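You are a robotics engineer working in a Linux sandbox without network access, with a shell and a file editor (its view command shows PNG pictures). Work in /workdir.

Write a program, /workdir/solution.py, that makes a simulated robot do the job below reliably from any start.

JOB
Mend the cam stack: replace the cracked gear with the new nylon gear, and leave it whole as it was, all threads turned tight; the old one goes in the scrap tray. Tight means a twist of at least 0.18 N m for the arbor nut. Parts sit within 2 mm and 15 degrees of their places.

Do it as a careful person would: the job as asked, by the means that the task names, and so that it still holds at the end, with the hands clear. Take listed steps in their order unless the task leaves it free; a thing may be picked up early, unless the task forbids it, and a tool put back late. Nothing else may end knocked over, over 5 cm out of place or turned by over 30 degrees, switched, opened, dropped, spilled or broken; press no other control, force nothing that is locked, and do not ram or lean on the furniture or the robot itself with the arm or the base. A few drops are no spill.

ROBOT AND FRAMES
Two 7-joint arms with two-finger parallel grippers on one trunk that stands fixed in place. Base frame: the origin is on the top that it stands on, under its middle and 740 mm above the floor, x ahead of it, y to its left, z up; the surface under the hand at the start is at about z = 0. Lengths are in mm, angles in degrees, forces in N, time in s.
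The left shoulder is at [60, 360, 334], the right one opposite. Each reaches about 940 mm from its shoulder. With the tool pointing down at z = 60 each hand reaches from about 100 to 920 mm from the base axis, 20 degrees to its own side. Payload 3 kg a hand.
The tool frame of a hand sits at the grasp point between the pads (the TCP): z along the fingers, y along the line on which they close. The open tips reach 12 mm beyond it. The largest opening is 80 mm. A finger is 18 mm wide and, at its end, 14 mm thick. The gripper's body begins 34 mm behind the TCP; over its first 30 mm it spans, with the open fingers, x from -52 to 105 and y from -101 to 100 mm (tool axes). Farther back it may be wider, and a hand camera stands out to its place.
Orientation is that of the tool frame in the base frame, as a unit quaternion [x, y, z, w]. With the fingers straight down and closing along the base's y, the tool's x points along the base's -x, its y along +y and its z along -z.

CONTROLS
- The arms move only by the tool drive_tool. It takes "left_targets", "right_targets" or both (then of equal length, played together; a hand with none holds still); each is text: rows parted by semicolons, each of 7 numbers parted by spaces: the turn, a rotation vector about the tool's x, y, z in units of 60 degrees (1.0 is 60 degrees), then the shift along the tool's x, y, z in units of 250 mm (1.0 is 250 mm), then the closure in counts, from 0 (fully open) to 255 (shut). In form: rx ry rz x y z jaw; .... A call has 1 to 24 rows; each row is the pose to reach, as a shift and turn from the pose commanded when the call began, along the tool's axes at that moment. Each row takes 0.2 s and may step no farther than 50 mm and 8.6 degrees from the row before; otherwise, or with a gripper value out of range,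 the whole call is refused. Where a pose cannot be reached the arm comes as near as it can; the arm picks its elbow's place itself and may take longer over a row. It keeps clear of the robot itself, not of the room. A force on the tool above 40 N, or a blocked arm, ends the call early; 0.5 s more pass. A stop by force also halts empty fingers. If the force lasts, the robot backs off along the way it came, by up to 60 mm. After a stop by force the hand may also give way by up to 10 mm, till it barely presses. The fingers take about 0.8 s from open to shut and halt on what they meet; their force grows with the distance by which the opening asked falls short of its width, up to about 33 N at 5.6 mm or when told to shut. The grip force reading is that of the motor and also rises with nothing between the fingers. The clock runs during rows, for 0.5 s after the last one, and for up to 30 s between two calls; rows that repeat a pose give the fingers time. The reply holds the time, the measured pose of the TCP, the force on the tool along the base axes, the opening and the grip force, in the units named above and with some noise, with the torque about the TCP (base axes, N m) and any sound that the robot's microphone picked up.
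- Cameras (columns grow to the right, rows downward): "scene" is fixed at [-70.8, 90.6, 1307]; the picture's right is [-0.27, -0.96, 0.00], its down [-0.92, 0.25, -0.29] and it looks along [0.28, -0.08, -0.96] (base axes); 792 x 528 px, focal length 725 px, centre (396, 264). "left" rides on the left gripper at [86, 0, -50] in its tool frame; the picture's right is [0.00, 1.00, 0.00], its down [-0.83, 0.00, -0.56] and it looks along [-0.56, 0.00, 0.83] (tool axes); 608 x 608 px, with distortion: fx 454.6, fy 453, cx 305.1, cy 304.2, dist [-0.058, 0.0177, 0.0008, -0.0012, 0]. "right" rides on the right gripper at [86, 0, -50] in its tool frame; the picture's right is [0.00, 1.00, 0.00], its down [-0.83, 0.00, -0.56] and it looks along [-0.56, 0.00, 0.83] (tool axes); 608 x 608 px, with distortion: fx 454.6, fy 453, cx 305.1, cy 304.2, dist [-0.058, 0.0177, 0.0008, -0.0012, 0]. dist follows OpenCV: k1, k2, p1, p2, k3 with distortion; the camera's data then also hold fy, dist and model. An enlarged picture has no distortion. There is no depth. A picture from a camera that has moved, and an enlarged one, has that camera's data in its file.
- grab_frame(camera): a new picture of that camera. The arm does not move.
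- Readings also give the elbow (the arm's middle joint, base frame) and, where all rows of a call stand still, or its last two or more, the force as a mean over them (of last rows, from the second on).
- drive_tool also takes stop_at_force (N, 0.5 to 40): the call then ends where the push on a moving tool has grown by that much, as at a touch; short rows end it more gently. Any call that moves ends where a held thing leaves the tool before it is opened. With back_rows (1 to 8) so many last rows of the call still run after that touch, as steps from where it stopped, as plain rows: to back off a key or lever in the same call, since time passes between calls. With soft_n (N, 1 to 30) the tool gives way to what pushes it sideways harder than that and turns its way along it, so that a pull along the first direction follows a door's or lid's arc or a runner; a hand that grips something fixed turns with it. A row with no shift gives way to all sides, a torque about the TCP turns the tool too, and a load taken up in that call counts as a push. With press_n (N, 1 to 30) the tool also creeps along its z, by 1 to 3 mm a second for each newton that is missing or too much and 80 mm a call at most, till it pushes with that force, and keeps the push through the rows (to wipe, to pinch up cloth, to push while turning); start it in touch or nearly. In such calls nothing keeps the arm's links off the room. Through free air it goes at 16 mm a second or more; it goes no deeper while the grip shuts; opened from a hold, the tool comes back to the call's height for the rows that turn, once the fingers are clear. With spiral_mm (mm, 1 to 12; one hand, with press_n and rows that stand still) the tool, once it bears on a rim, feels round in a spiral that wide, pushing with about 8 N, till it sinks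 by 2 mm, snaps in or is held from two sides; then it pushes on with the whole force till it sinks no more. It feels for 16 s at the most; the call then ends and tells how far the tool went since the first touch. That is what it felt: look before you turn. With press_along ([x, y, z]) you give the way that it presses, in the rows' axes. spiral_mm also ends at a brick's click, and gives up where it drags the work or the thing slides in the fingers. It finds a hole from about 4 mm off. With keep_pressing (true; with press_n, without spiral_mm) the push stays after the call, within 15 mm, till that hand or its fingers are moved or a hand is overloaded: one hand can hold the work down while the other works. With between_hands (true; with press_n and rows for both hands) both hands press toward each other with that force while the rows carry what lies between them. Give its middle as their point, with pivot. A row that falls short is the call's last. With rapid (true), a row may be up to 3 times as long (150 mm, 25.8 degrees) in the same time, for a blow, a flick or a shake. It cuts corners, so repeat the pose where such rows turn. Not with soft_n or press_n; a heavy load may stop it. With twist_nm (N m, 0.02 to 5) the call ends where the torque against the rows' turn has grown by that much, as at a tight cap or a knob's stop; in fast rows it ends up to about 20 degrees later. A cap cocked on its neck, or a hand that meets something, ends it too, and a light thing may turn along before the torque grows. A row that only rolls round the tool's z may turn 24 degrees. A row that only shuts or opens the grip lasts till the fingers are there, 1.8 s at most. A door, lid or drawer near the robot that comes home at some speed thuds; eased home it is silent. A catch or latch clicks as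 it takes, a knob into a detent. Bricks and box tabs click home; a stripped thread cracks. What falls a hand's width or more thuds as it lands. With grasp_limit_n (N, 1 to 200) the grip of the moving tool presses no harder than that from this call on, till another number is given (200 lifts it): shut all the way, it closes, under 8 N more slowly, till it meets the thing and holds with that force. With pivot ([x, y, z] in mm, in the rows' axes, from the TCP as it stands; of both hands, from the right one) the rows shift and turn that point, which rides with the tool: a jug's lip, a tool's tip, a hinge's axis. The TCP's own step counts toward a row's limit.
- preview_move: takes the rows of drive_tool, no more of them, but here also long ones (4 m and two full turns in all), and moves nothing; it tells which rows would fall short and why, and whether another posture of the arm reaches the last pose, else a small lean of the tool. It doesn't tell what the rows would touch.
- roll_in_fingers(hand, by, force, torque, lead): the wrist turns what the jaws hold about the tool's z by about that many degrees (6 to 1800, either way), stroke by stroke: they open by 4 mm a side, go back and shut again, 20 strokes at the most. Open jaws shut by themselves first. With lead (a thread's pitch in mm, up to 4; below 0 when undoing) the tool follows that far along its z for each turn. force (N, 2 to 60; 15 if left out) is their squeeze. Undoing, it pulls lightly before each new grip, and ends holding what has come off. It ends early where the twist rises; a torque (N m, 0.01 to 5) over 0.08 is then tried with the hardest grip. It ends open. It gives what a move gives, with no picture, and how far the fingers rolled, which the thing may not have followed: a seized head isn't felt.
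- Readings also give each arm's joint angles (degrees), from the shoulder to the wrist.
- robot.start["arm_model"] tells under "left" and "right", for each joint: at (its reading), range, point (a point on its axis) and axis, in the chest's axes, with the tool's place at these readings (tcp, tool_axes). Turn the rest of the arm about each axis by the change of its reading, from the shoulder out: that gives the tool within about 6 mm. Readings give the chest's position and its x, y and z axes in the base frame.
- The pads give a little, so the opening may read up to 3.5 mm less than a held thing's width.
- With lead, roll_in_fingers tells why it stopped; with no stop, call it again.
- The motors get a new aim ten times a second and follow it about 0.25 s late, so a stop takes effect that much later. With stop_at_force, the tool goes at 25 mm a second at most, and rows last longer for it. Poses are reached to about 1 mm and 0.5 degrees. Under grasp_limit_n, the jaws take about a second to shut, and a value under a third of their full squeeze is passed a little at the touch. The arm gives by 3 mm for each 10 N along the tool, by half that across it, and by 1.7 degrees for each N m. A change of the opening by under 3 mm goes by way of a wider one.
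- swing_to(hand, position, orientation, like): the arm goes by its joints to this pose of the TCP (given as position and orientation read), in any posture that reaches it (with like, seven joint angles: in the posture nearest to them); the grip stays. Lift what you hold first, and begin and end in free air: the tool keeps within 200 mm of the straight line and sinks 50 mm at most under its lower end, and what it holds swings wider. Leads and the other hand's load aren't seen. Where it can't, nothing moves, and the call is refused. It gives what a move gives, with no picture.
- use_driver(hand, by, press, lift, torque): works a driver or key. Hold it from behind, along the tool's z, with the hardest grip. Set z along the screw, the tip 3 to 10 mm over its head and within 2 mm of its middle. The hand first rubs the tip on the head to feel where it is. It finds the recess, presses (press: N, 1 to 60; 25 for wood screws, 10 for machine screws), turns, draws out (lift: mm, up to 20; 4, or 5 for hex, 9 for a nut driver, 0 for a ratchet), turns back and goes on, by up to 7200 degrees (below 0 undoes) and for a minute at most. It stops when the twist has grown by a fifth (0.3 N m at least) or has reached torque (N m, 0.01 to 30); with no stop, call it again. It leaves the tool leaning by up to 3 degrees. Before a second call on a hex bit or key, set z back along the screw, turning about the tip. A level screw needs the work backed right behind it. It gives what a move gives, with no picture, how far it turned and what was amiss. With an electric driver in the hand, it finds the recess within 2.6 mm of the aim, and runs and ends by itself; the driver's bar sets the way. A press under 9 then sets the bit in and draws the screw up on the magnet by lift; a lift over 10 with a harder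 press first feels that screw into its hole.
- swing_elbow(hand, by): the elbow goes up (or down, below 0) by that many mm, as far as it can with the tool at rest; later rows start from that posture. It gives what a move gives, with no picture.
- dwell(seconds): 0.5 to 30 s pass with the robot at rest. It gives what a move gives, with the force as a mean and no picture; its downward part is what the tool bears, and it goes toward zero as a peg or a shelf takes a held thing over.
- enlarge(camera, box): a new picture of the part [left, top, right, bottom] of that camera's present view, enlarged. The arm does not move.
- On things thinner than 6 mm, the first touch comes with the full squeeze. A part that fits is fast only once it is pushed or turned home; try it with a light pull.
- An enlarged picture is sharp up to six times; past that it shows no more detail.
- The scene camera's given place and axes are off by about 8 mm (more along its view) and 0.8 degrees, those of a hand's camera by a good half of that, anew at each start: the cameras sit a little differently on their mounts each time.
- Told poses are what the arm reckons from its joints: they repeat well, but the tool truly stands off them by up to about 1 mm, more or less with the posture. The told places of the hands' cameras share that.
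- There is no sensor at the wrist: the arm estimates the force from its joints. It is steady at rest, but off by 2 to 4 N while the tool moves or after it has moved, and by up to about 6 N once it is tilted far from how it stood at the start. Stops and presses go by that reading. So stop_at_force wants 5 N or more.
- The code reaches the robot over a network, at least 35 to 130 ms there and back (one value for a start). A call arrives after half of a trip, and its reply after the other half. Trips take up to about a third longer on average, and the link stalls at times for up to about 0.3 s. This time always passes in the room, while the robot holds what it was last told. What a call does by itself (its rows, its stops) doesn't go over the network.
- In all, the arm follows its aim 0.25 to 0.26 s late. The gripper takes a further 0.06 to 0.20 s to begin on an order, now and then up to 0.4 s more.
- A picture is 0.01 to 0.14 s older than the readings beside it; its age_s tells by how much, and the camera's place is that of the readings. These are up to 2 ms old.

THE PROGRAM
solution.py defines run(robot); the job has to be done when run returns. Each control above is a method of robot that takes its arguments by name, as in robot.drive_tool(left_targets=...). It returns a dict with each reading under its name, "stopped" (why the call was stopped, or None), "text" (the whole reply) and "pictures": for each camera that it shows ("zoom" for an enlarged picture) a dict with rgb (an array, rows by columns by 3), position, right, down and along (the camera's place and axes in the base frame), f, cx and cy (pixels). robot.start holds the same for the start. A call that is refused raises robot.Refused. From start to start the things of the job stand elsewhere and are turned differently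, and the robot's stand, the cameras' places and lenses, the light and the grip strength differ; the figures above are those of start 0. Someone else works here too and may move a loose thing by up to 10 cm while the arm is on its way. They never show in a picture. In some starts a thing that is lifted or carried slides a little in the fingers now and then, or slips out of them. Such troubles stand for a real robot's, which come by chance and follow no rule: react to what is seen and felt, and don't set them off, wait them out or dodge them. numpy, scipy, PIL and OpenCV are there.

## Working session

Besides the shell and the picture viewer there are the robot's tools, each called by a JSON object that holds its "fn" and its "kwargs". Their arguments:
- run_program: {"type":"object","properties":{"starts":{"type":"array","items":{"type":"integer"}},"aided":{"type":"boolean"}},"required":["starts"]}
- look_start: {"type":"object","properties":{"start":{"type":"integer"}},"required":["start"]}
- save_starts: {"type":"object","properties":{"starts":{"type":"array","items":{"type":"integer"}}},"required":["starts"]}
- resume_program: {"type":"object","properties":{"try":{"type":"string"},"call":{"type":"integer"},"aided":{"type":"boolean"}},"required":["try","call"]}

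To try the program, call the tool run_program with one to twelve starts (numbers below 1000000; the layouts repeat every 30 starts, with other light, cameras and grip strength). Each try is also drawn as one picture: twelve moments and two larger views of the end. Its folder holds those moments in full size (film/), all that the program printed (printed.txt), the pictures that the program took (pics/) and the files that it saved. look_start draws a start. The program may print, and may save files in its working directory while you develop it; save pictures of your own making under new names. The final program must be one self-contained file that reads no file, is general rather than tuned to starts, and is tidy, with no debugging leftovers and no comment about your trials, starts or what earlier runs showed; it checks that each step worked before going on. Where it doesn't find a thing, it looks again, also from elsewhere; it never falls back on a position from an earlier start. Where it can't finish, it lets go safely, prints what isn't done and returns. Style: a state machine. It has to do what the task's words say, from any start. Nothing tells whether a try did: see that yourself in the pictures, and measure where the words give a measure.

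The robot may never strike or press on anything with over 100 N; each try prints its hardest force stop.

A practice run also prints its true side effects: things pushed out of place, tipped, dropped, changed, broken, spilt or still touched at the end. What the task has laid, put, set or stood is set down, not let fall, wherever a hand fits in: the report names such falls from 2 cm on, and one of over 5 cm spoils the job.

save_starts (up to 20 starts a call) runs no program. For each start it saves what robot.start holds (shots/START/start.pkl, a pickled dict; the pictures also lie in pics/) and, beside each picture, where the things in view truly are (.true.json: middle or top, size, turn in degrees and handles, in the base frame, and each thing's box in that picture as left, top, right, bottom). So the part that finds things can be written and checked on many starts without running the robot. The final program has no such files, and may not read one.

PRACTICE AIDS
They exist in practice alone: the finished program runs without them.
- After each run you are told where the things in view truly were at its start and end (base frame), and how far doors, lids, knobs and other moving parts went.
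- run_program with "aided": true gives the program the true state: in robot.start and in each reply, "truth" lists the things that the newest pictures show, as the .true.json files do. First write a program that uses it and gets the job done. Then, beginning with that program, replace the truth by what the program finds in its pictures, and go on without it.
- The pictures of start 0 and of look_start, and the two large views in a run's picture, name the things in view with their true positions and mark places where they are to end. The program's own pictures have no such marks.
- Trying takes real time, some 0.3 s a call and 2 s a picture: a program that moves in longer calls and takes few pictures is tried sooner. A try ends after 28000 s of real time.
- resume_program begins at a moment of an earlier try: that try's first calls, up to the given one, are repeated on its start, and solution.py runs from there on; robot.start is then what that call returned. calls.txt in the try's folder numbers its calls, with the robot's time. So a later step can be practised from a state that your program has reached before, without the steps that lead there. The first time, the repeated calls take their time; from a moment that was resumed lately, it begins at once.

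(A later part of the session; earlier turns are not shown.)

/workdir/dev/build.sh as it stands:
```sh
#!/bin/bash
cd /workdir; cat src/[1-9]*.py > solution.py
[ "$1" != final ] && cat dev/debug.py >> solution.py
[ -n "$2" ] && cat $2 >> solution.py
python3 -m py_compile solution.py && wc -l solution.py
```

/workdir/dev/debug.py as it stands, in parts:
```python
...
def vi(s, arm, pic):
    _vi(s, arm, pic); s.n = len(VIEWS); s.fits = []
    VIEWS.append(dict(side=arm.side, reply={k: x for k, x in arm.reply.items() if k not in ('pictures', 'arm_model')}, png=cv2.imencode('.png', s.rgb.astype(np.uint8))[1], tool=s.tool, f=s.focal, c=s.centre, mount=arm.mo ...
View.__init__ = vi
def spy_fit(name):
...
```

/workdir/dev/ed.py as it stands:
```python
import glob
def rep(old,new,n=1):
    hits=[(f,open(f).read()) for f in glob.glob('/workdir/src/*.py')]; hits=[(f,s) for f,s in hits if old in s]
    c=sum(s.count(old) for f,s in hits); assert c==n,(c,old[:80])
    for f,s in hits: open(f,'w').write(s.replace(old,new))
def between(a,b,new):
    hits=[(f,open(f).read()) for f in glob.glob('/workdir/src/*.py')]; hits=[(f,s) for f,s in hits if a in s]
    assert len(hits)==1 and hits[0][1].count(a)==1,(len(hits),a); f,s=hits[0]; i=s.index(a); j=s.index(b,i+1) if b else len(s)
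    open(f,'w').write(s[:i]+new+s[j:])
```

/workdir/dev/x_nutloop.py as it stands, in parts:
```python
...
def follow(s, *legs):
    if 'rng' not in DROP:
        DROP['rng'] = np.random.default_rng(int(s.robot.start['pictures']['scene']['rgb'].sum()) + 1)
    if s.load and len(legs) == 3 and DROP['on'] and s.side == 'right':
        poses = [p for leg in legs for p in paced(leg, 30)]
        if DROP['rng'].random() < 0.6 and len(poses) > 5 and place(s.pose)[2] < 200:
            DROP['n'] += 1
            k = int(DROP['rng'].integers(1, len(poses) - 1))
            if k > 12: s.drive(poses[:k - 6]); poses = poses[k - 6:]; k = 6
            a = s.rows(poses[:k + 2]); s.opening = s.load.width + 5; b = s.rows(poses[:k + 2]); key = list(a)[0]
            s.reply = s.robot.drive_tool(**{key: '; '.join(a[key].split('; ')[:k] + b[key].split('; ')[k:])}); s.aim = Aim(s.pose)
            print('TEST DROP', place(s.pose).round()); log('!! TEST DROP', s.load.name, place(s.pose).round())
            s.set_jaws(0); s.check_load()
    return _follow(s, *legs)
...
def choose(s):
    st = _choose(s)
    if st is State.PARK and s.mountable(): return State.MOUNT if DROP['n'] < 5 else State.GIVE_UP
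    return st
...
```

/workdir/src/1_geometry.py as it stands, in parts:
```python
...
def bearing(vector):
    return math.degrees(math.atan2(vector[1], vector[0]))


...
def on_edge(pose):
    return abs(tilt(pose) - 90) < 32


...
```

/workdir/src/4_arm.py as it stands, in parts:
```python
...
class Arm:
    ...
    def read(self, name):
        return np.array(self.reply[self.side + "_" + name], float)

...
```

View /tmp/m.png

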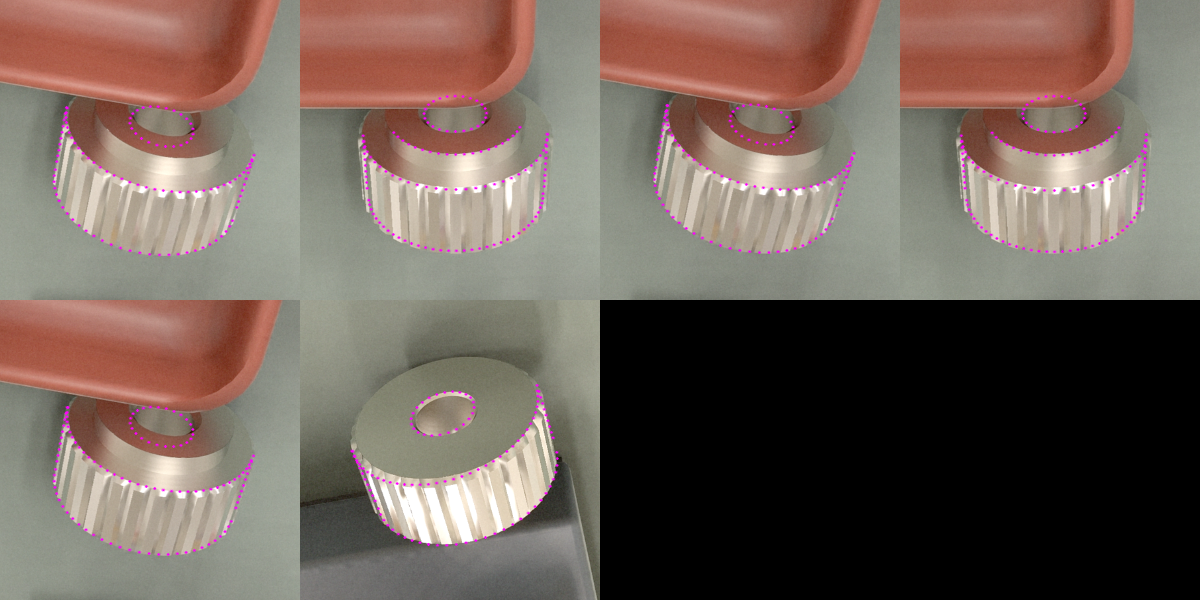

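```bash
cd /workdir && python3 - <<'E'
exec(open('/workdir/dev/ed.py').read())
rep('''    fits = []
    for heading, depth in itertools.product(range(0, 360, 10), (-0.04, 0, 0.04)):
''','''    headings = bearing(guess[:3, 2]) + np.arange(-90, 90 if on_edge(guess) else 270, 10)
    fits = []
    for heading, depth in itertools.product(headings, (-0.04, 0, 0.04)):
''')
E
sed -i "s/sum()) + 1)/sum()) + 2)/; s/DROP\['n'\] < 5/DROP['n'] < 6/" dev/x_nutloop.py; dev/build.sh debug dev/x_nutloop.py
```

```text
1944 solution.py
```

{"fn": "run_program", "kwargs": {"starts": [68,69,70,71,72,73,74,61]}}

```text
start 68: the program ran to its end; ended at 377 s after 126 calls; force stops 0; side effects: none; picture: runs/049_start68/film.png
truly, at the start (base frame, mm): nylon gear middle [149.0, -39.0, 20.0], turned 48.0 degrees; pattern cam middle [270.0, 120.0, 56.0], turned -90.0 degrees; pattern cam middle [270.0, 120.0, 67.0], turned -90.0 degrees; pattern cam middle [270.0, 120.0, 78.0], turned -90.0 degrees; pattern cam middle [270.0, 120.0, 89.0], turned -90.0 degrees; arbor nut middle [270.0, 120.0, 102.0], turned -90.0 degrees; cracked gear middle [270.0, 120.0, 42.0], turned -90.0 degrees; cams scrap top [277.0, -74.0, 15.0], turned -33.0 degrees; cam stack leaflet middle [570.0, 140.0, 133.0], turned -89.0 degrees; scrap tray middle [277.0, -74.0, 20.0], turned -33.0 degrees
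truly, at the end (base frame, mm): nylon gear middle [149.0, -39.0, 20.0], turned 48.0 degrees; pattern cam middle [270.0, 120.0, 57.0], turned -90.0 degrees; pattern cam middle [270.0, 120.0, 68.0], turned -90.0 degrees; pattern cam middle [270.0, 120.0, 79.0], turned -90.0 degrees; pattern cam middle [270.0, 120.0, 90.0], turned -90.0 degrees; arbor nut middle [165.0, 337.0, 25.0], turned 104.0 degrees; cracked gear middle [270.0, 120.0, 42.0], turned -90.0 degrees; cams scrap top [277.0, -74.0, 15.0], turned -33.0 degrees; cam arbor holder middle [270.0, 120.0, 59.0], turned -90.0 degrees; cam stack job board middle [295.0, 120.0, 6.0], turned -90.0 degrees; cam stack leaflet middle [570.0, 140.0, 133.0], turned -89.0 degrees; scrap tray middle [277.0, -74.0, 20.0], turned -33.0 degrees
TEST DROP [282. 143. 168.]
Setback: the arbor nut slipped out of the fingers
Cannot go on: no hand gets at the nut
cpu 66

start 69: the program ran to its end; ended at 1062 s after 509 calls; force stops 0; side effects: cams nut is still touched; picture: runs/049_start69/film.png
truly, at the start (base frame, mm): nylon gear middle [146.0, -244.0, 20.0], turned 84.0 degrees; pattern cam middle [270.0, -30.0, 56.0], turned -90.0 degrees; pattern cam middle [270.0, -30.0, 67.0], turned -90.0 degrees; pattern cam middle [270.0, -30.0, 78.0], turned -90.0 degrees; pattern cam middle [270.0, -30.0, 89.0], turned -90.0 degrees; arbor nut middle [270.0, -30.0, 102.0], turned -90.0 degrees; cracked gear middle [270.0, -30.0, 42.0], turned -90.0 degrees; cams scrap top [299.0, -208.0, 15.0], turned -125.0 degrees; cam stack leaflet middle [565.0, -30.0, 133.0], turned -90.0 degrees; cam stack job board middle [295.0, -30.0, 6.0], turned -90.0 degrees; cam arbor holder middle [270.0, -30.0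, 59.0], turned -90.0 degrees; scrap tray middle [299.0, -208.0, 20.0], turned -125.0 degrees
truly, at the end (base frame, mm): nylon gear middle [146.0, -244.0, 20.0], turned 84.0 degrees; pattern cam middle [270.0, -30.0, 57.0], turned -90.0 degrees; pattern cam middle [270.0, -30.0, 68.0], turned -90.0 degrees; pattern cam middle [270.0, -30.0, 79.0], turned -90.0 degrees; pattern cam middle [270.0, -30.0, 90.0], turned -90.0 degrees; arbor nut middle [368.0, 85.0, 54.0], turned -55.0 degrees; cracked gear middle [270.0, -30.0, 42.0], turned -90.0 degrees; cam stack job board middle [295.0, -30.0, 6.0], turned -90.0 degrees; cam arbor holder middle [270.0, -30.0, 59.0], turned -90.0 degrees; cam stack leaflet middle [565.0, -30.0, 133.0], turned -90.0 degrees; scrap tray middle [299.0, -208.0, 20.0], turned -125.0 degrees
TEST DROP [334.  28. 144.]
Setback: the arbor nut slipped out of the fingers
TEST DROP [327.  22. 158.]
Setback: the arbor nut slipped out of the fingers
Setback: the arbor nut is not where it was
TEST DROP [346.  39. 159.]
Setback: the arbor nut slipped out of the fingers
Setback: the arbor nut slipped out of the fingers
TEST DROP [349.  38.  70.]
Setback: the arbor nut slipped out of the fingers
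TEST DROP [336.  25.  91.]
Setback: the arbor nut slipped out of the fingers
TEST DROP [346.  35.  90.]
Setback: the arbor nut slipped out of the fingers
TEST DROP [372. 148.  90.]
Setback: the arbor nut slipped out of the fingers
cpu 200

start 70: the program ran to its end; ended at 805 s after 383 calls; force stops 0; side effects: cams nut is still touched; cams nut was dropped, not set down; picture: runs/049_start70/film.png
truly, at the start (base frame, mm): nylon gear middle [291.0, -69.0, 20.0], turned -132.0 degrees; pattern cam middle [320.0, 120.0, 56.0], turned -90.0 degrees; pattern cam middle [320.0, 120.0, 67.0], turned -90.0 degrees; pattern cam middle [320.0, 120.0, 78.0], turned -90.0 degrees; pattern cam middle [320.0, 120.0, 89.0], turned -90.0 degrees; arbor nut middle [320.0, 120.0, 102.0], turned -90.0 degrees; cracked gear middle [320.0, 120.0, 42.0], turned -90.0 degrees; cams scrap top [395.0, -55.0, 15.0], turned -90.0 degrees; cam stack leaflet middle [611.0, 141.0, 133.0], turned -90.0 degrees; scrap tray middle [395.0, -55.0, 20.0], turned -90.0 degrees; cam arbor holder middle [320.0, 120.0, 59.0], turned -90.0 degrees; cam stack job board middle [345.0, 120.0, 6.0], turned -90.0 degrees
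truly, at the end (base frame, mm): arbor nut middle [416.0, 201.0, 53.0], turned -48.0 degrees; cracked gear middle [320.0, 120.0, 42.0], turned -90.0 degrees; cams scrap top [395.0, -55.0, 15.0], turned -90.0 degrees; cam stack job board middle [345.0, 120.0, 6.0], turned -90.0 degrees; cam arbor holder middle [320.0, 120.0, 59.0], turned -90.0 degrees; cam stack leaflet middle [611.0, 141.0, 133.0], turned -90.0 degrees; scrap tray middle [395.0, -55.0, 20.0], turned -90.0 degrees
TEST DROP [364. 167. 144.]
Setback: the arbor nut slipped out of the fingers
TEST DROP [414. 225. 152.]
Setback: the arbor nut slipped out of the fingers
TEST DROP [407. 218. 152.]
Setback: the arbor nut slipped out of the fingers
TEST DROP [422. 234. 154.]
Setback: the arbor nut slipped out of the fingers
TEST DROP [402. 172. 159.]
Setback: the arbor nut slipped out of the fingers
TEST DROP [419. 205.  90.]
Setback: the arbor nut slipped out of the fingers
cpu 183

start 71: the program ran to its end; ended at 897 s after 395 calls; force stops 0; side effects: cams nut is still touched; picture: runs/049_start71/film.png
truly, at the start (base frame, mm): pattern cam middle [320.0, 70.0, 56.0], turned -90.0 degrees; pattern cam middle [320.0, 70.0, 67.0], turned -90.0 degrees; pattern cam middle [320.0, 70.0, 78.0], turned -90.0 degrees; pattern cam middle [320.0, 70.0, 89.0], turned -90.0 degrees; arbor nut middle [320.0, 70.0, 102.0], turned -90.0 degrees; cracked gear middle [320.0, 70.0, 42.0], turned -90.0 degrees; cams scrap top [352.0, -109.0, 15.0], turned -71.0 degrees; cam stack leaflet middle [615.0, 74.0, 133.0], turned -88.0 degrees; scrap tray middle [352.0, -109.0, 20.0], turned -71.0 degrees; cam arbor holder middle [320.0, 70.0, 59.0], turned -90.0 degrees; cam stack job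 board middle [345.0, 70.0, 6.0], turned -90.0 degrees
truly, at the end (base frame, mm): pattern cam middle [319.0, 70.0, 57.0], turned -89.0 degrees; pattern cam middle [319.0, 70.0, 68.0], turned -89.0 degrees; pattern cam middle [319.0, 70.0, 79.0], turned -89.0 degrees; pattern cam middle [319.0, 69.0, 90.0], turned -88.0 degrees; arbor nut middle [409.0, 137.0, 53.0], turned -152.0 degrees; cracked gear middle [319.0, 70.0, 42.0], turned -89.0 degrees; cam stack job board middle [345.0, 70.0, 6.0], turned -90.0 degrees; cam arbor holder middle [319.0, 70.0, 59.0], turned -89.0 degrees; cam stack leaflet middle [615.0, 74.0, 133.0], turned -88.0 degrees; scrap tray middle [352.0, -109.0, 20.0], turned -71.0 degrees
TEST DROP [418. 157. 153.]
Setback: the arbor nut slipped out of the fingers
TEST DROP [324.  42. 153.]
Setback: the arbor nut slipped out of the fingers
TEST DROP [ 369. -206.   92.]
Setback: the arbor nut slipped out of the fingers
TEST DROP [ 358. -152.  153.]
Setback: the arbor nut slipped out of the fingers
TEST DROP [327.  20. 145.]
Setback: the arbor nut slipped out of the fingers
Setback: the arbor nut slipped out of the fingers
TEST DROP [418. 154. 136.]
Setback: the arbor nut slipped out of the fingers
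cpu 162

start 72: the program ran to its end; ended at 1011 s after 510 calls; force stops 0; side effects: cams nut was dropped, not set down; picture: runs/049_start72/film.png
truly, at the start (base frame, mm): nylon gear middle [151.0, -103.0, 20.0], turned 91.0 degrees; pattern cam middle [270.0, 70.0, 56.0], turned -90.0 degrees; pattern cam middle [270.0, 70.0, 67.0], turned -90.0 degrees; pattern cam middle [270.0, 70.0, 78.0], turned -90.0 degrees; pattern cam middle [270.0, 70.0, 89.0], turned -90.0 degrees; arbor nut middle [270.0, 70.0, 102.0], turned -90.0 degrees; cracked gear middle [270.0, 70.0, 42.0], turned -90.0 degrees; cams scrap top [345.0, -105.0, 15.0], turned -90.0 degrees; cam stack leaflet middle [565.0, 78.0, 133.0], turned -91.0 degrees; cam stack job board middle [295.0, 70.0, 6.0], turned -90.0 degrees; cam arbor holder middle [270.0, 70.0, 59.0], turned -90.0 degrees
truly, at the end (base frame, mm): nylon gear middle [151.0, -103.0, 20.0], turned 91.0 degrees; pattern cam middle [270.0, 70.0, 57.0], turned -90.0 degrees; pattern cam middle [270.0, 70.0, 68.0], turned -90.0 degrees; pattern cam middle [270.0, 70.0, 79.0], turned -90.0 degrees; pattern cam middle [270.0, 70.0, 90.0], turned -90.0 degrees; cracked gear middle [270.0, 70.0, 42.0], turned -90.0 degrees; cams scrap top [345.0, -105.0, 15.0], turned -90.0 degrees; scrap tray middle [345.0, -105.0, 20.0], turned -90.0 degrees
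Setback: the arbor nut slipped out of the fingers
TEST DROP [346. 160. 159.]
Setback: the arbor nut slipped out of the fingers
Setback: the arbor nut slipped out of the fingers
Setback: the arbor nut slipped out of the fingers
Setback: the arbor nut slipped out of the fingers
TEST DROP [ 216. -125.  153.]
Setback: the arbor nut slipped out of the fingers
TEST DROP [298. 102. 153.]
Setback: the arbor nut slipped out of the fingers
Cannot go on: the arbor nut is nowhere to be seen
cpu 247

start 73: the program ran to its end; ended at 550 s after 211 calls; force stops 0; side effects: none; picture: runs/049_start73/film.png
truly, at the start (base frame, mm): nylon gear middle [220.0, -69.0, 20.0], turned -34.0 degrees; pattern cam middle [320.0, 70.0, 56.0], turned -90.0 degrees; pattern cam middle [320.0, 70.0, 67.0], turned -90.0 degrees; pattern cam middle [320.0, 70.0, 78.0], turned -90.0 degrees; pattern cam middle [320.0, 70.0, 89.0], turned -90.0 degrees; arbor nut middle [320.0, 70.0, 102.0], turned -90.0 degrees; cracked gear middle [320.0, 70.0, 42.0], turned -90.0 degrees; cams scrap top [342.0, -121.0, 15.0], turned -161.0 degrees; cam stack leaflet middle [612.0, 69.0, 133.0], turned -90.0 degrees; cam arbor holder middle [320.0, 70.0, 59.0], turned -90.0 degrees; cam stack job board middle [345.0, 70.0, 6.0], turned -90.0 degrees
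truly, at the end (base frame, mm): nylon gear middle [212.0, -69.0, 20.0], turned -34.0 degrees; pattern cam middle [319.0, 70.0, 57.0], turned -90.0 degrees; pattern cam middle [319.0, 70.0, 68.0], turned -90.0 degrees; pattern cam middle [319.0, 70.0, 79.0], turned -90.0 degrees; pattern cam middle [319.0, 70.0, 90.0], turned -90.0 degrees; arbor nut middle [252.0, -66.0, 25.0], turned -1.0 degrees; cracked gear middle [319.0, 70.0, 42.0], turned -90.0 degrees; cams scrap top [342.0, -123.0, 15.0], turned -160.0 degrees; scrap tray middle [342.0, -123.0, 20.0], turned -160.0 degrees; cam arbor holder middle [319.0, 70.0, 59.0], turned -90.0 degrees; cam stack job board middle [345.0, 70.0, 6.0], turned -90.0 degrees; cam stack leaflet middle [612.0, 69.0, 133.0], turned -90.0 degrees
TEST DROP [332.  81. 153.]
Setback: the arbor nut slipped out of the fingers
TEST DROP [348. -10. 158.]
Setback: the arbor nut slipped out of the fingers
Cannot go on: no hand gets at the nut
cpu 83

start 74: the program ran to its end; ended at 670 s after 264 calls; force stops 0; side effects: cams nut was dropped, not set down; picture: runs/049_start74/film.png
truly, at the start (base frame, mm): nylon gear middle [190.0, -44.0, 19.0], turned 117.0 degrees; pattern cam middle [320.0, 70.0, 56.0], turned -90.0 degrees; pattern cam middle [320.0, 70.0, 67.0], turned -90.0 degrees; pattern cam middle [320.0, 70.0, 78.0], turned -90.0 degrees; pattern cam middle [320.0, 70.0, 89.0], turned -90.0 degrees; arbor nut middle [320.0, 70.0, 102.0], turned -90.0 degrees; cracked gear middle [320.0, 70.0, 42.0], turned -90.0 degrees; cams scrap top [395.0, -105.0, 15.0], turned -90.0 degrees; scrap tray middle [395.0, -105.0, 20.0], turned -90.0 degrees; cam stack leaflet middle [615.0, 70.0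, 133.0], turned -90.0 degrees; cam arbor holder middle [320.0, 70.0, 59.0], turned -90.0 degrees; cam stack job board middle [345.0, 70.0, 6.0], turned -90.0 degrees
truly, at the end (base frame, mm): nylon gear middle [189.0, -44.0, 18.0], turned 118.0 degrees; pattern cam middle [319.0, 70.0, 57.0], turned -90.0 degrees; pattern cam middle [319.0, 70.0, 68.0], turned -90.0 degrees; pattern cam middle [319.0, 70.0, 79.0], turned -90.0 degrees; pattern cam middle [319.0, 70.0, 90.0], turned -90.0 degrees; arbor nut middle [415.0, -85.0, 23.0], turned -117.0 degrees; cracked gear middle [319.0, 70.0, 42.0], turned -90.0 degrees; cams scrap top [395.0, -105.0, 15.0], turned -90.0 degrees; scrap tray middle [395.0, -105.0, 20.0], turned -90.0 degrees; cam arbor holder middle [319.0, 70.0, 59.0], turned -90.0 degrees; cam stack job board middle [345.0, 70.0, 6.0], turned -90.0 degrees; cam stack leaflet middle [615.0, 70.0, 133.0], turned -90.0 degrees
TEST DROP [334.  84. 144.]
Setback: the arbor nut slipped out of the fingers
TEST DROP [318.  70. 148.]
Setback: the arbor nut slipped out of the fingers
TEST DROP [384. 125. 142.]
Setback: the arbor nut slipped out of the fingers
TEST DROP [ 385. -102.  160.]
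Setback: the arbor nut slipped out of the fingers
Cannot go on: no hand gets at the nut
cpu 127

start 61: the program ran to its end; ended at 1046 s after 526 calls; force stops 0; side effects: cams nut on the floor; cams nut was dropped, not set down; picture: runs/049_start61/film.png
truly, at the start (base frame, mm): nylon gear middle [273.0, -148.0, 20.0], turned -54.0 degrees; pattern cam middle [320.0, 70.0, 56.0], turned -90.0 degrees; pattern cam middle [320.0, 70.0, 67.0], turned -90.0 degrees; pattern cam middle [320.0, 70.0, 78.0], turned -90.0 degrees; pattern cam middle [320.0, 70.0, 89.0], turned -90.0 degrees; arbor nut middle [320.0, 70.0, 102.0], turned -90.0 degrees; cracked gear middle [320.0, 70.0, 42.0], turned -90.0 degrees; cams scrap top [395.0, -105.0, 15.0], turned -90.0 degrees; cam stack leaflet middle [619.0, 5.0, 133.0], turned -90.0 degrees; cam arbor holder middle [320.0, 70.0, 59.0], turned -90.0 degrees; cam stack job board middle [345.0, 70.0, 6.0], turned -90.0 degrees; scrap tray middle [395.0, -105.0, 20.0], turned -90.0 degrees
truly, at the end (base frame, mm): nylon gear middle [273.0, -148.0, 20.0], turned -54.0 degrees; cams scrap top [395.0, -105.0, 15.0], turned -90.0 degrees; scrap tray middle [395.0, -105.0, 20.0], turned -90.0 degrees
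TEST DROP [422. 161. 144.]
Setback: the arbor nut slipped out of the fingers
TEST DROP [423. 136.  91.]
Setback: the arbor nut slipped out of the fingers
TEST DROP [366. 101. 153.]
Setback: the arbor nut slipped out of the fingers
TEST DROP [389. 116. 159.]
Setback: the arbor nut slipped out of the fingers
TEST DROP [342.  92. 153.]
Setback: the arbor nut slipped out of the fingers
TEST DROP [318.  70. 153.]
Setback: the arbor nut slipped out of the fingers
Cannot go on: the arbor nut is nowhere to be seen
cpu 305
```

```bash
cd /workdir && ls && ls dev src && wc -l src/*.py && cat dev/build.sh
```

```text
__pycache__
dev
pics
runs
shots
solution.py
src
start0
dev:
base.py
build.sh
debug.py
drift.py
ed.py
edgeviews.py
fake.py
kin.py
lg.sh
meas1.py
meas2.py
meas3.py
meas4.py
mont.py
nutu.py
off.py
padtest.py
rcmp.py
reachmap.py
regress.py
rres.py
rshow.py
show.py
simpark.py
solution_v031.py
solution_v042.py
src_v031
src_v042
st.sh
tools.py
tz.py
x_base.py
x_drop.py
x_edge.py
x_flip.py
x_nutdrop.py
x_nutdrop2.py
x_nutloop.py
x_nutres.py
x_nutres2.py
x_pull.py
x_resume.py
x_tight.py

src:
1_geometry.py
2_models.py
3_vision.py
4_arm.py
5_bench.py
6_job.py
  118 src/1_geometry.py
  181 src/2_models.py
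  359 src/3_vision.py
  226 src/4_arm.py
  233 src/5_bench.py
  721 src/6_job.py
 1838 total
#!/bin/bash
cd /workdir; cat src/[1-9]*.py > solution.py
[ "$1" != final ] && cat dev/debug.py >> solution.py
[ -n "$2" ] && cat $2 >> solution.py
python3 -m py_compile solution.py && wc -l solution.py
```

```bash
cd /workdir && cat src/1_*.py src/2_*.py
```

```text
"""Mend the cam stack: swap the cracked gear for the nylon one and scrap the old one.

The nut and the cams come off one by one and are parked on the board, the cracked gear
goes into the scrap tray, and the stack is rebuilt in its old order on the new gear.
Everything is located by fitting edge models to pictures of the hand cameras.

Poses are 4 x 4 matrices. Lengths are in mm, angles in degrees.
"""
import enum
import itertools
import math

import cv2
import numpy as np
from numpy.lib.stride_tricks import sliding_window_view
from numpy.linalg import inv, norm
from scipy.spatial.transform import Rotation


class Setback(Exception):
    """A step did not work; the job goes on after a new look."""


class Stuck(Exception):
    """The job cannot be finished."""


# ------------------------------------------------------------------------------ geometry

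def shift(x=0.0, y=0.0, z=0.0):
    pose = np.eye(4)
    pose[:3, 3] = x, y, z
    return pose


def turn(x=0.0, y=0.0, z=0.0):
    pose = np.eye(4)
    pose[:3, :3] = cv2.Rodrigues(np.radians([x, y, z], dtype=float))[0]
    return pose


def rotvec(pose):
    return Rotation.from_matrix(pose[:3, :3]).as_rotvec(degrees=True)


def carry(pose, points):
    return np.asarray(points) @ pose[:3, :3].T + pose[:3, 3]


def place(pose):
    return pose[:3, 3]


def nudge(pose, step):
    """The pose shifted by step[:3] and turned about its own origin by step[3:6]."""
    moved = turn(*step[3:6]) @ pose
    moved[:3, 3] = place(pose) + step[:3]
    return moved


def step_to(start, goal):
    """The step that nudges start onto goal."""
    return np.r_[place(goal) - place(start), rotvec(goal @ inv(start))]


def apart(one, other):
    """Level distance between two poses."""
    return norm(one[:2, 3] - other[:2, 3])


def wrap(angle):
    return (angle + 180) % 360 - 180


def bearing(vector):
    return math.degrees(math.atan2(vector[1], vector[0]))


def yaw(pose):
    return bearing(pose[:3, 0])


def tilt(pose):
    return math.degrees(math.acos(np.clip(pose[2, 2], -1, 1)))


def on_edge(pose):
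    return abs(tilt(pose) - 90) < 32


def levelled(pose):
    return shift(*place(pose)) @ turn(z=yaw(pose))


def attitude(heading, slant):
    """Tool pointing down and, by slant, along the heading, with its camera ahead and on top."""
    return turn(z=heading) @ turn(y=-slant) @ turn(x=180)


def heading_of(tool):
    return math.degrees(math.atan2(tool[0, 1], -tool[1, 1]))


def grid(xs, ys, zs):
    return np.array(list(itertools.product(xs, ys, zs)), float)


def corners(boxes):
    """Corner points of boxes that are given by their lowest and highest corner."""
    return np.vstack([grid(*np.transpose(box)) for box in boxes])


def gaps(pose, boxes, points):
    """Each point's distance from the nearest of the boxes that ride on the pose; below 0 inside."""
    local = carry(inv(pose), points).T
    return np.maximum(boxes[:, 0, :, None] - local, local - boxes[:, 1, :, None]).max(axis=1).min(axis=0)


# -------------------------------------------------------------------------------- shapes
# An edge model is an array of point pairs: a point on an edge and its close neighbour.
# A thing's origin is under its middle; the flat of a bore or of the arbor faces -x.

def straight(start, end, count):
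    start, end = np.array(start, float), np.array(end, float)
    points = start + np.linspace(0.08, 0.92, count)[:, None] * (end - start)
    return np.stack([points, points + 0.05 * (end - start) / norm(end - start)], axis=1)


def contour(radius, z, count, span=math.pi):
    """Edge round the z axis; the radius is a number or a function of the angle in radians."""
    angle = np.linspace(-span, span, count, endpoint=False)[:, None] + [0, 0.002]
    r = radius(angle) if callable(radius) else radius
    return np.stack([r * np.cos(angle), r * np.sin(angle), np.full_like(angle, z)], axis=2)


def polygon(points, z, count):
    return np.vstack([straight((*a, z), (*b, z), count)
                      for a, b in zip(points, points[1:] + points[:1])])


def rectangle(x0, x1, y0, y1, z, count):
    return polygon([(x0, y0), (x1, y0), (x1, y1), (x0, y1)], z, count)


def bore(z):
    return np.vstack([contour(6.33, z, 36, span=2.25), straight((-4.34, -4.5, z), (-4.34, 4.5, z), 24)])


def teeth(angle):
    from_crest = abs((np.degrees(angle) - 0.5) % 10 - 5)
    return 23.48 + 2.57 * np.clip(0.5 + (2.5 - from_crest) / 2.17, 0, 1)


class Thing:
    """Something on the bench: its edges, points on its surface and, once found, its pose."""

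    def __init__(self, name, colour, radius, height, edges, surface):
        self.name, self.colour = name, colour
        self.radius, self.height = radius, height
        self.edges, self.surface = edges, surface
        self.pose = None

    def middle(self, pose):
        return carry(pose, [0, 0, self.height / 2])


class Part(Thing):
    """A round part of the stack.

    width is what the jaws read when they hold it. Its rim repeats every period degrees (0: it is
    a plain ring); each face is given as the edges of that rim, then the edges inside it.
    """

    def __init__(self, name, colour, radius, height, width, period, top, underside):
        surface = np.vstack([contour(r, z, 24)[:, 0] for r in (radius, radius / 2) for z in (0, height)])
        super().__init__(name, colour, radius, height, np.vstack(top), surface)
        self.width, self.period = width, period
        self.top, self.underside = top, underside
        self.box = np.array([[(-radius, -radius, 0), (radius, radius, height)]], float)
        self.overturn = shift(z=height) @ turn(x=180)

    def lying(self, pose):
        """The frame under the middle of whichever face is down."""
        return pose if tilt(pose) < 90 else pose @ self.overturn

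    def stance(self, pose):
        """The frame under the part as it rests: on a face, or on edge with its top toward x."""
        if not on_edge(pose):
            return self.lying(pose)
        return shift(*self.middle(pose)) @ shift(z=-self.radius) @ turn(z=bearing(pose[:3, 2]))

    def lies_on(self, thing):
        middle = carry(inv(thing.pose), self.middle(self.pose))
        return np.all(abs(middle[:2]) < thing.surface[:, :2].max(axis=0) + self.radius - 3)


def make_cam(colour, count, lobes):
    def outline(angle):
        return 21.13 + 3 * lobes(count * angle)
    pointer = polygon([(-8, 0), (-17, 3.25), (-17, -3.25)], 11, 14)
    return Part(colour + " cam", colour, 24, 11, 45.9, 360 / count,
                (contour(outline, 11, 131), np.vstack([bore(11), pointer])),
                (np.vstack([contour(outline, 3, 131), contour(18, 0, 30)]), bore(0)))


def make_gear(name, colour):
    return Part(name, colour, 26, 18, 51.2, 10,
                (np.vstack([contour(teeth, 12, 151), contour(12.45, 18, 30)]), bore(18)),
                (contour(teeth, 0, 151), bore(0)))


def make_nut():
    return Part("arbor nut", "steel", 14, 15, 27.4, 0,
                (contour(13.2, 15, 80), contour(4.73, 15, 40)),
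                (contour(13.5, 3, 60), contour(10, 0, 70), contour(5.3, 0, 30), contour(4.3, 1, 24)))


def nut_flank(eye):
    """Outline of the nut as it is seen from a point on its +x side."""
    elevation = eye[2] / norm(eye)
    edges = [contour(13.6, 14.7, 36, span=1.5), contour(13.7, 3.2, 30, span=1.5),
             *(straight((0, y, 3), (0, y, 15), 10) for y in (-13.8, 13.8))]
    if elevation < 0.55:
        edges.append(contour(10, 0, 20, span=1.2))
    if abs(elevation) > 0.25:
        edges.append(contour(4.6, 15 * (elevation > 0), 24))
    return np.vstack(edges)


KNURL = np.vstack([straight(foot, foot + [0, 0, 10], 4) for foot in contour(13.8, 4, 20, span=1.1)[:, 0]])


def make_holder():
    edges = [rectangle(-47.05, 47.05, -59.1, 59.1, 15.9, 30),
             rectangle(26, 41.5, 28.1, 37.8, 35.9, 12), rectangle(26, 41.5, -37.8, -28.1, 35.9, 12)]
    surface = [grid(np.linspace(-48, 48, 13), np.linspace(-60, 60, 16), [14]),
               grid([26, 34, 42], np.linspace(-42, 42, 12), [26, 37]),
               grid([-6, 6], [-6, 6], np.linspace(24, STUD_TOP, 10))]
    return Thing("arbor holder", "slate", 77, 32, np.vstack(edges), np.vstack(surface))


def make_tray():
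    rim = rectangle(-50, 50, -55, 55, 18, 24)
    surface = [rim[:, 0], rectangle(-46, 46, -51, 51, 18, 12)[:, 0], grid([-47, 47], [-52, 52], [18])]
    return Thing("scrap tray", "red", 75, 18, rim, np.vstack(surface))


CAMS = [
    ("red", 9, lambda a: 0.5 - 0.5 * np.tanh(2.5 * np.cos(a)) / math.tanh(2.5)),
    ("blue", 3, lambda a: abs(np.sin(a / 2))),
    ("green", 4, lambda a: np.maximum(0, np.cos(a)) ** 3),
    ("black", 6, lambda a: 0.5 + 0.5 * np.cos(a)),
]
BOARD_TOP = 11.0
TRAY_FLOOR = 4.0
COLLAR_TOP = 22.0
SHOULDER = 81.3
STUD_TOP = 96.0
PITCH = 1.25
TIGHT = 0.18

CAMERA_MOUNT = shift(86, 0, -50) @ turn(y=-34.2) @ turn(z=90)
FULLY_OPEN = 80.0
GAPE = 16.0
TIP_GAP = 1.6
FOREARM = np.array([[(-62, -70, -390), (62, 145, 62)]], float)


def pad_edges(opening):
    """Outline of the two dark finger pads as the hand camera sees it, in the tool frame."""
    pad = np.vstack([straight(start, end, count) for start, end, count in [
        ((8.8, 9.37, -5.9), (8.7, 9.65, 8.3), 20), ((7.65, 9.65, 10.4), (7.4, 0, 10.5), 16),
        ((8.8, 8.04, -5.9), (-8.3, 8.04, -5.9), 12), ((-8.3, 8.04, -5.9), (-8.7, 0, -5.6), 12),
        ((-8.7, 0, -5.6), (-8.8, 0, 0.9), 8)]]) + [0, opening / 2, 0]
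    return np.vstack([pad, pad * [1, -1, 1]])


def finger_boxes(opening):
    inner = opening / 2
    return np.array([[(-9.3, min(ys), z0), (9.3, max(ys), z1)]
                     for z0, z1, thick in [(-6, 12, 15), (-18, -6, 21), (-36, -18, 27)]
                     for ys in [(inner, inner + thick), (-inner, -inner - thick)]])


def hand_boxes(opening):
    """Fingers and the way that they close, palm, cable, camera, its stalk and wrist, in the tool frame."""
    body = [[(-30, -102, -100), (30, 102, -34)], [(-52, -60, -130), (-30, 60, -42)],
            [(70, -18, -82), (108, 18, -40)], [(30, -8, -110), (72, 8, -62)],
            [(-65, -75, -260), (75, 75, -105)]]
    return np.vstack([finger_boxes(opening), finger_boxes(opening - GAPE)[:2], body])


def grip_pose(heading, slant):
    """Tool pose, in a part's frame, that takes its rim with the fingertips just above its foot."""
    lean = math.radians(slant)
    reach = TIP_GAP + 12 * math.cos(lean) + 9 * math.sin(lean)
    return turn(z=heading) @ shift(-1.2 * math.sin(lean), 0, reach) @ attitude(0, slant)
```

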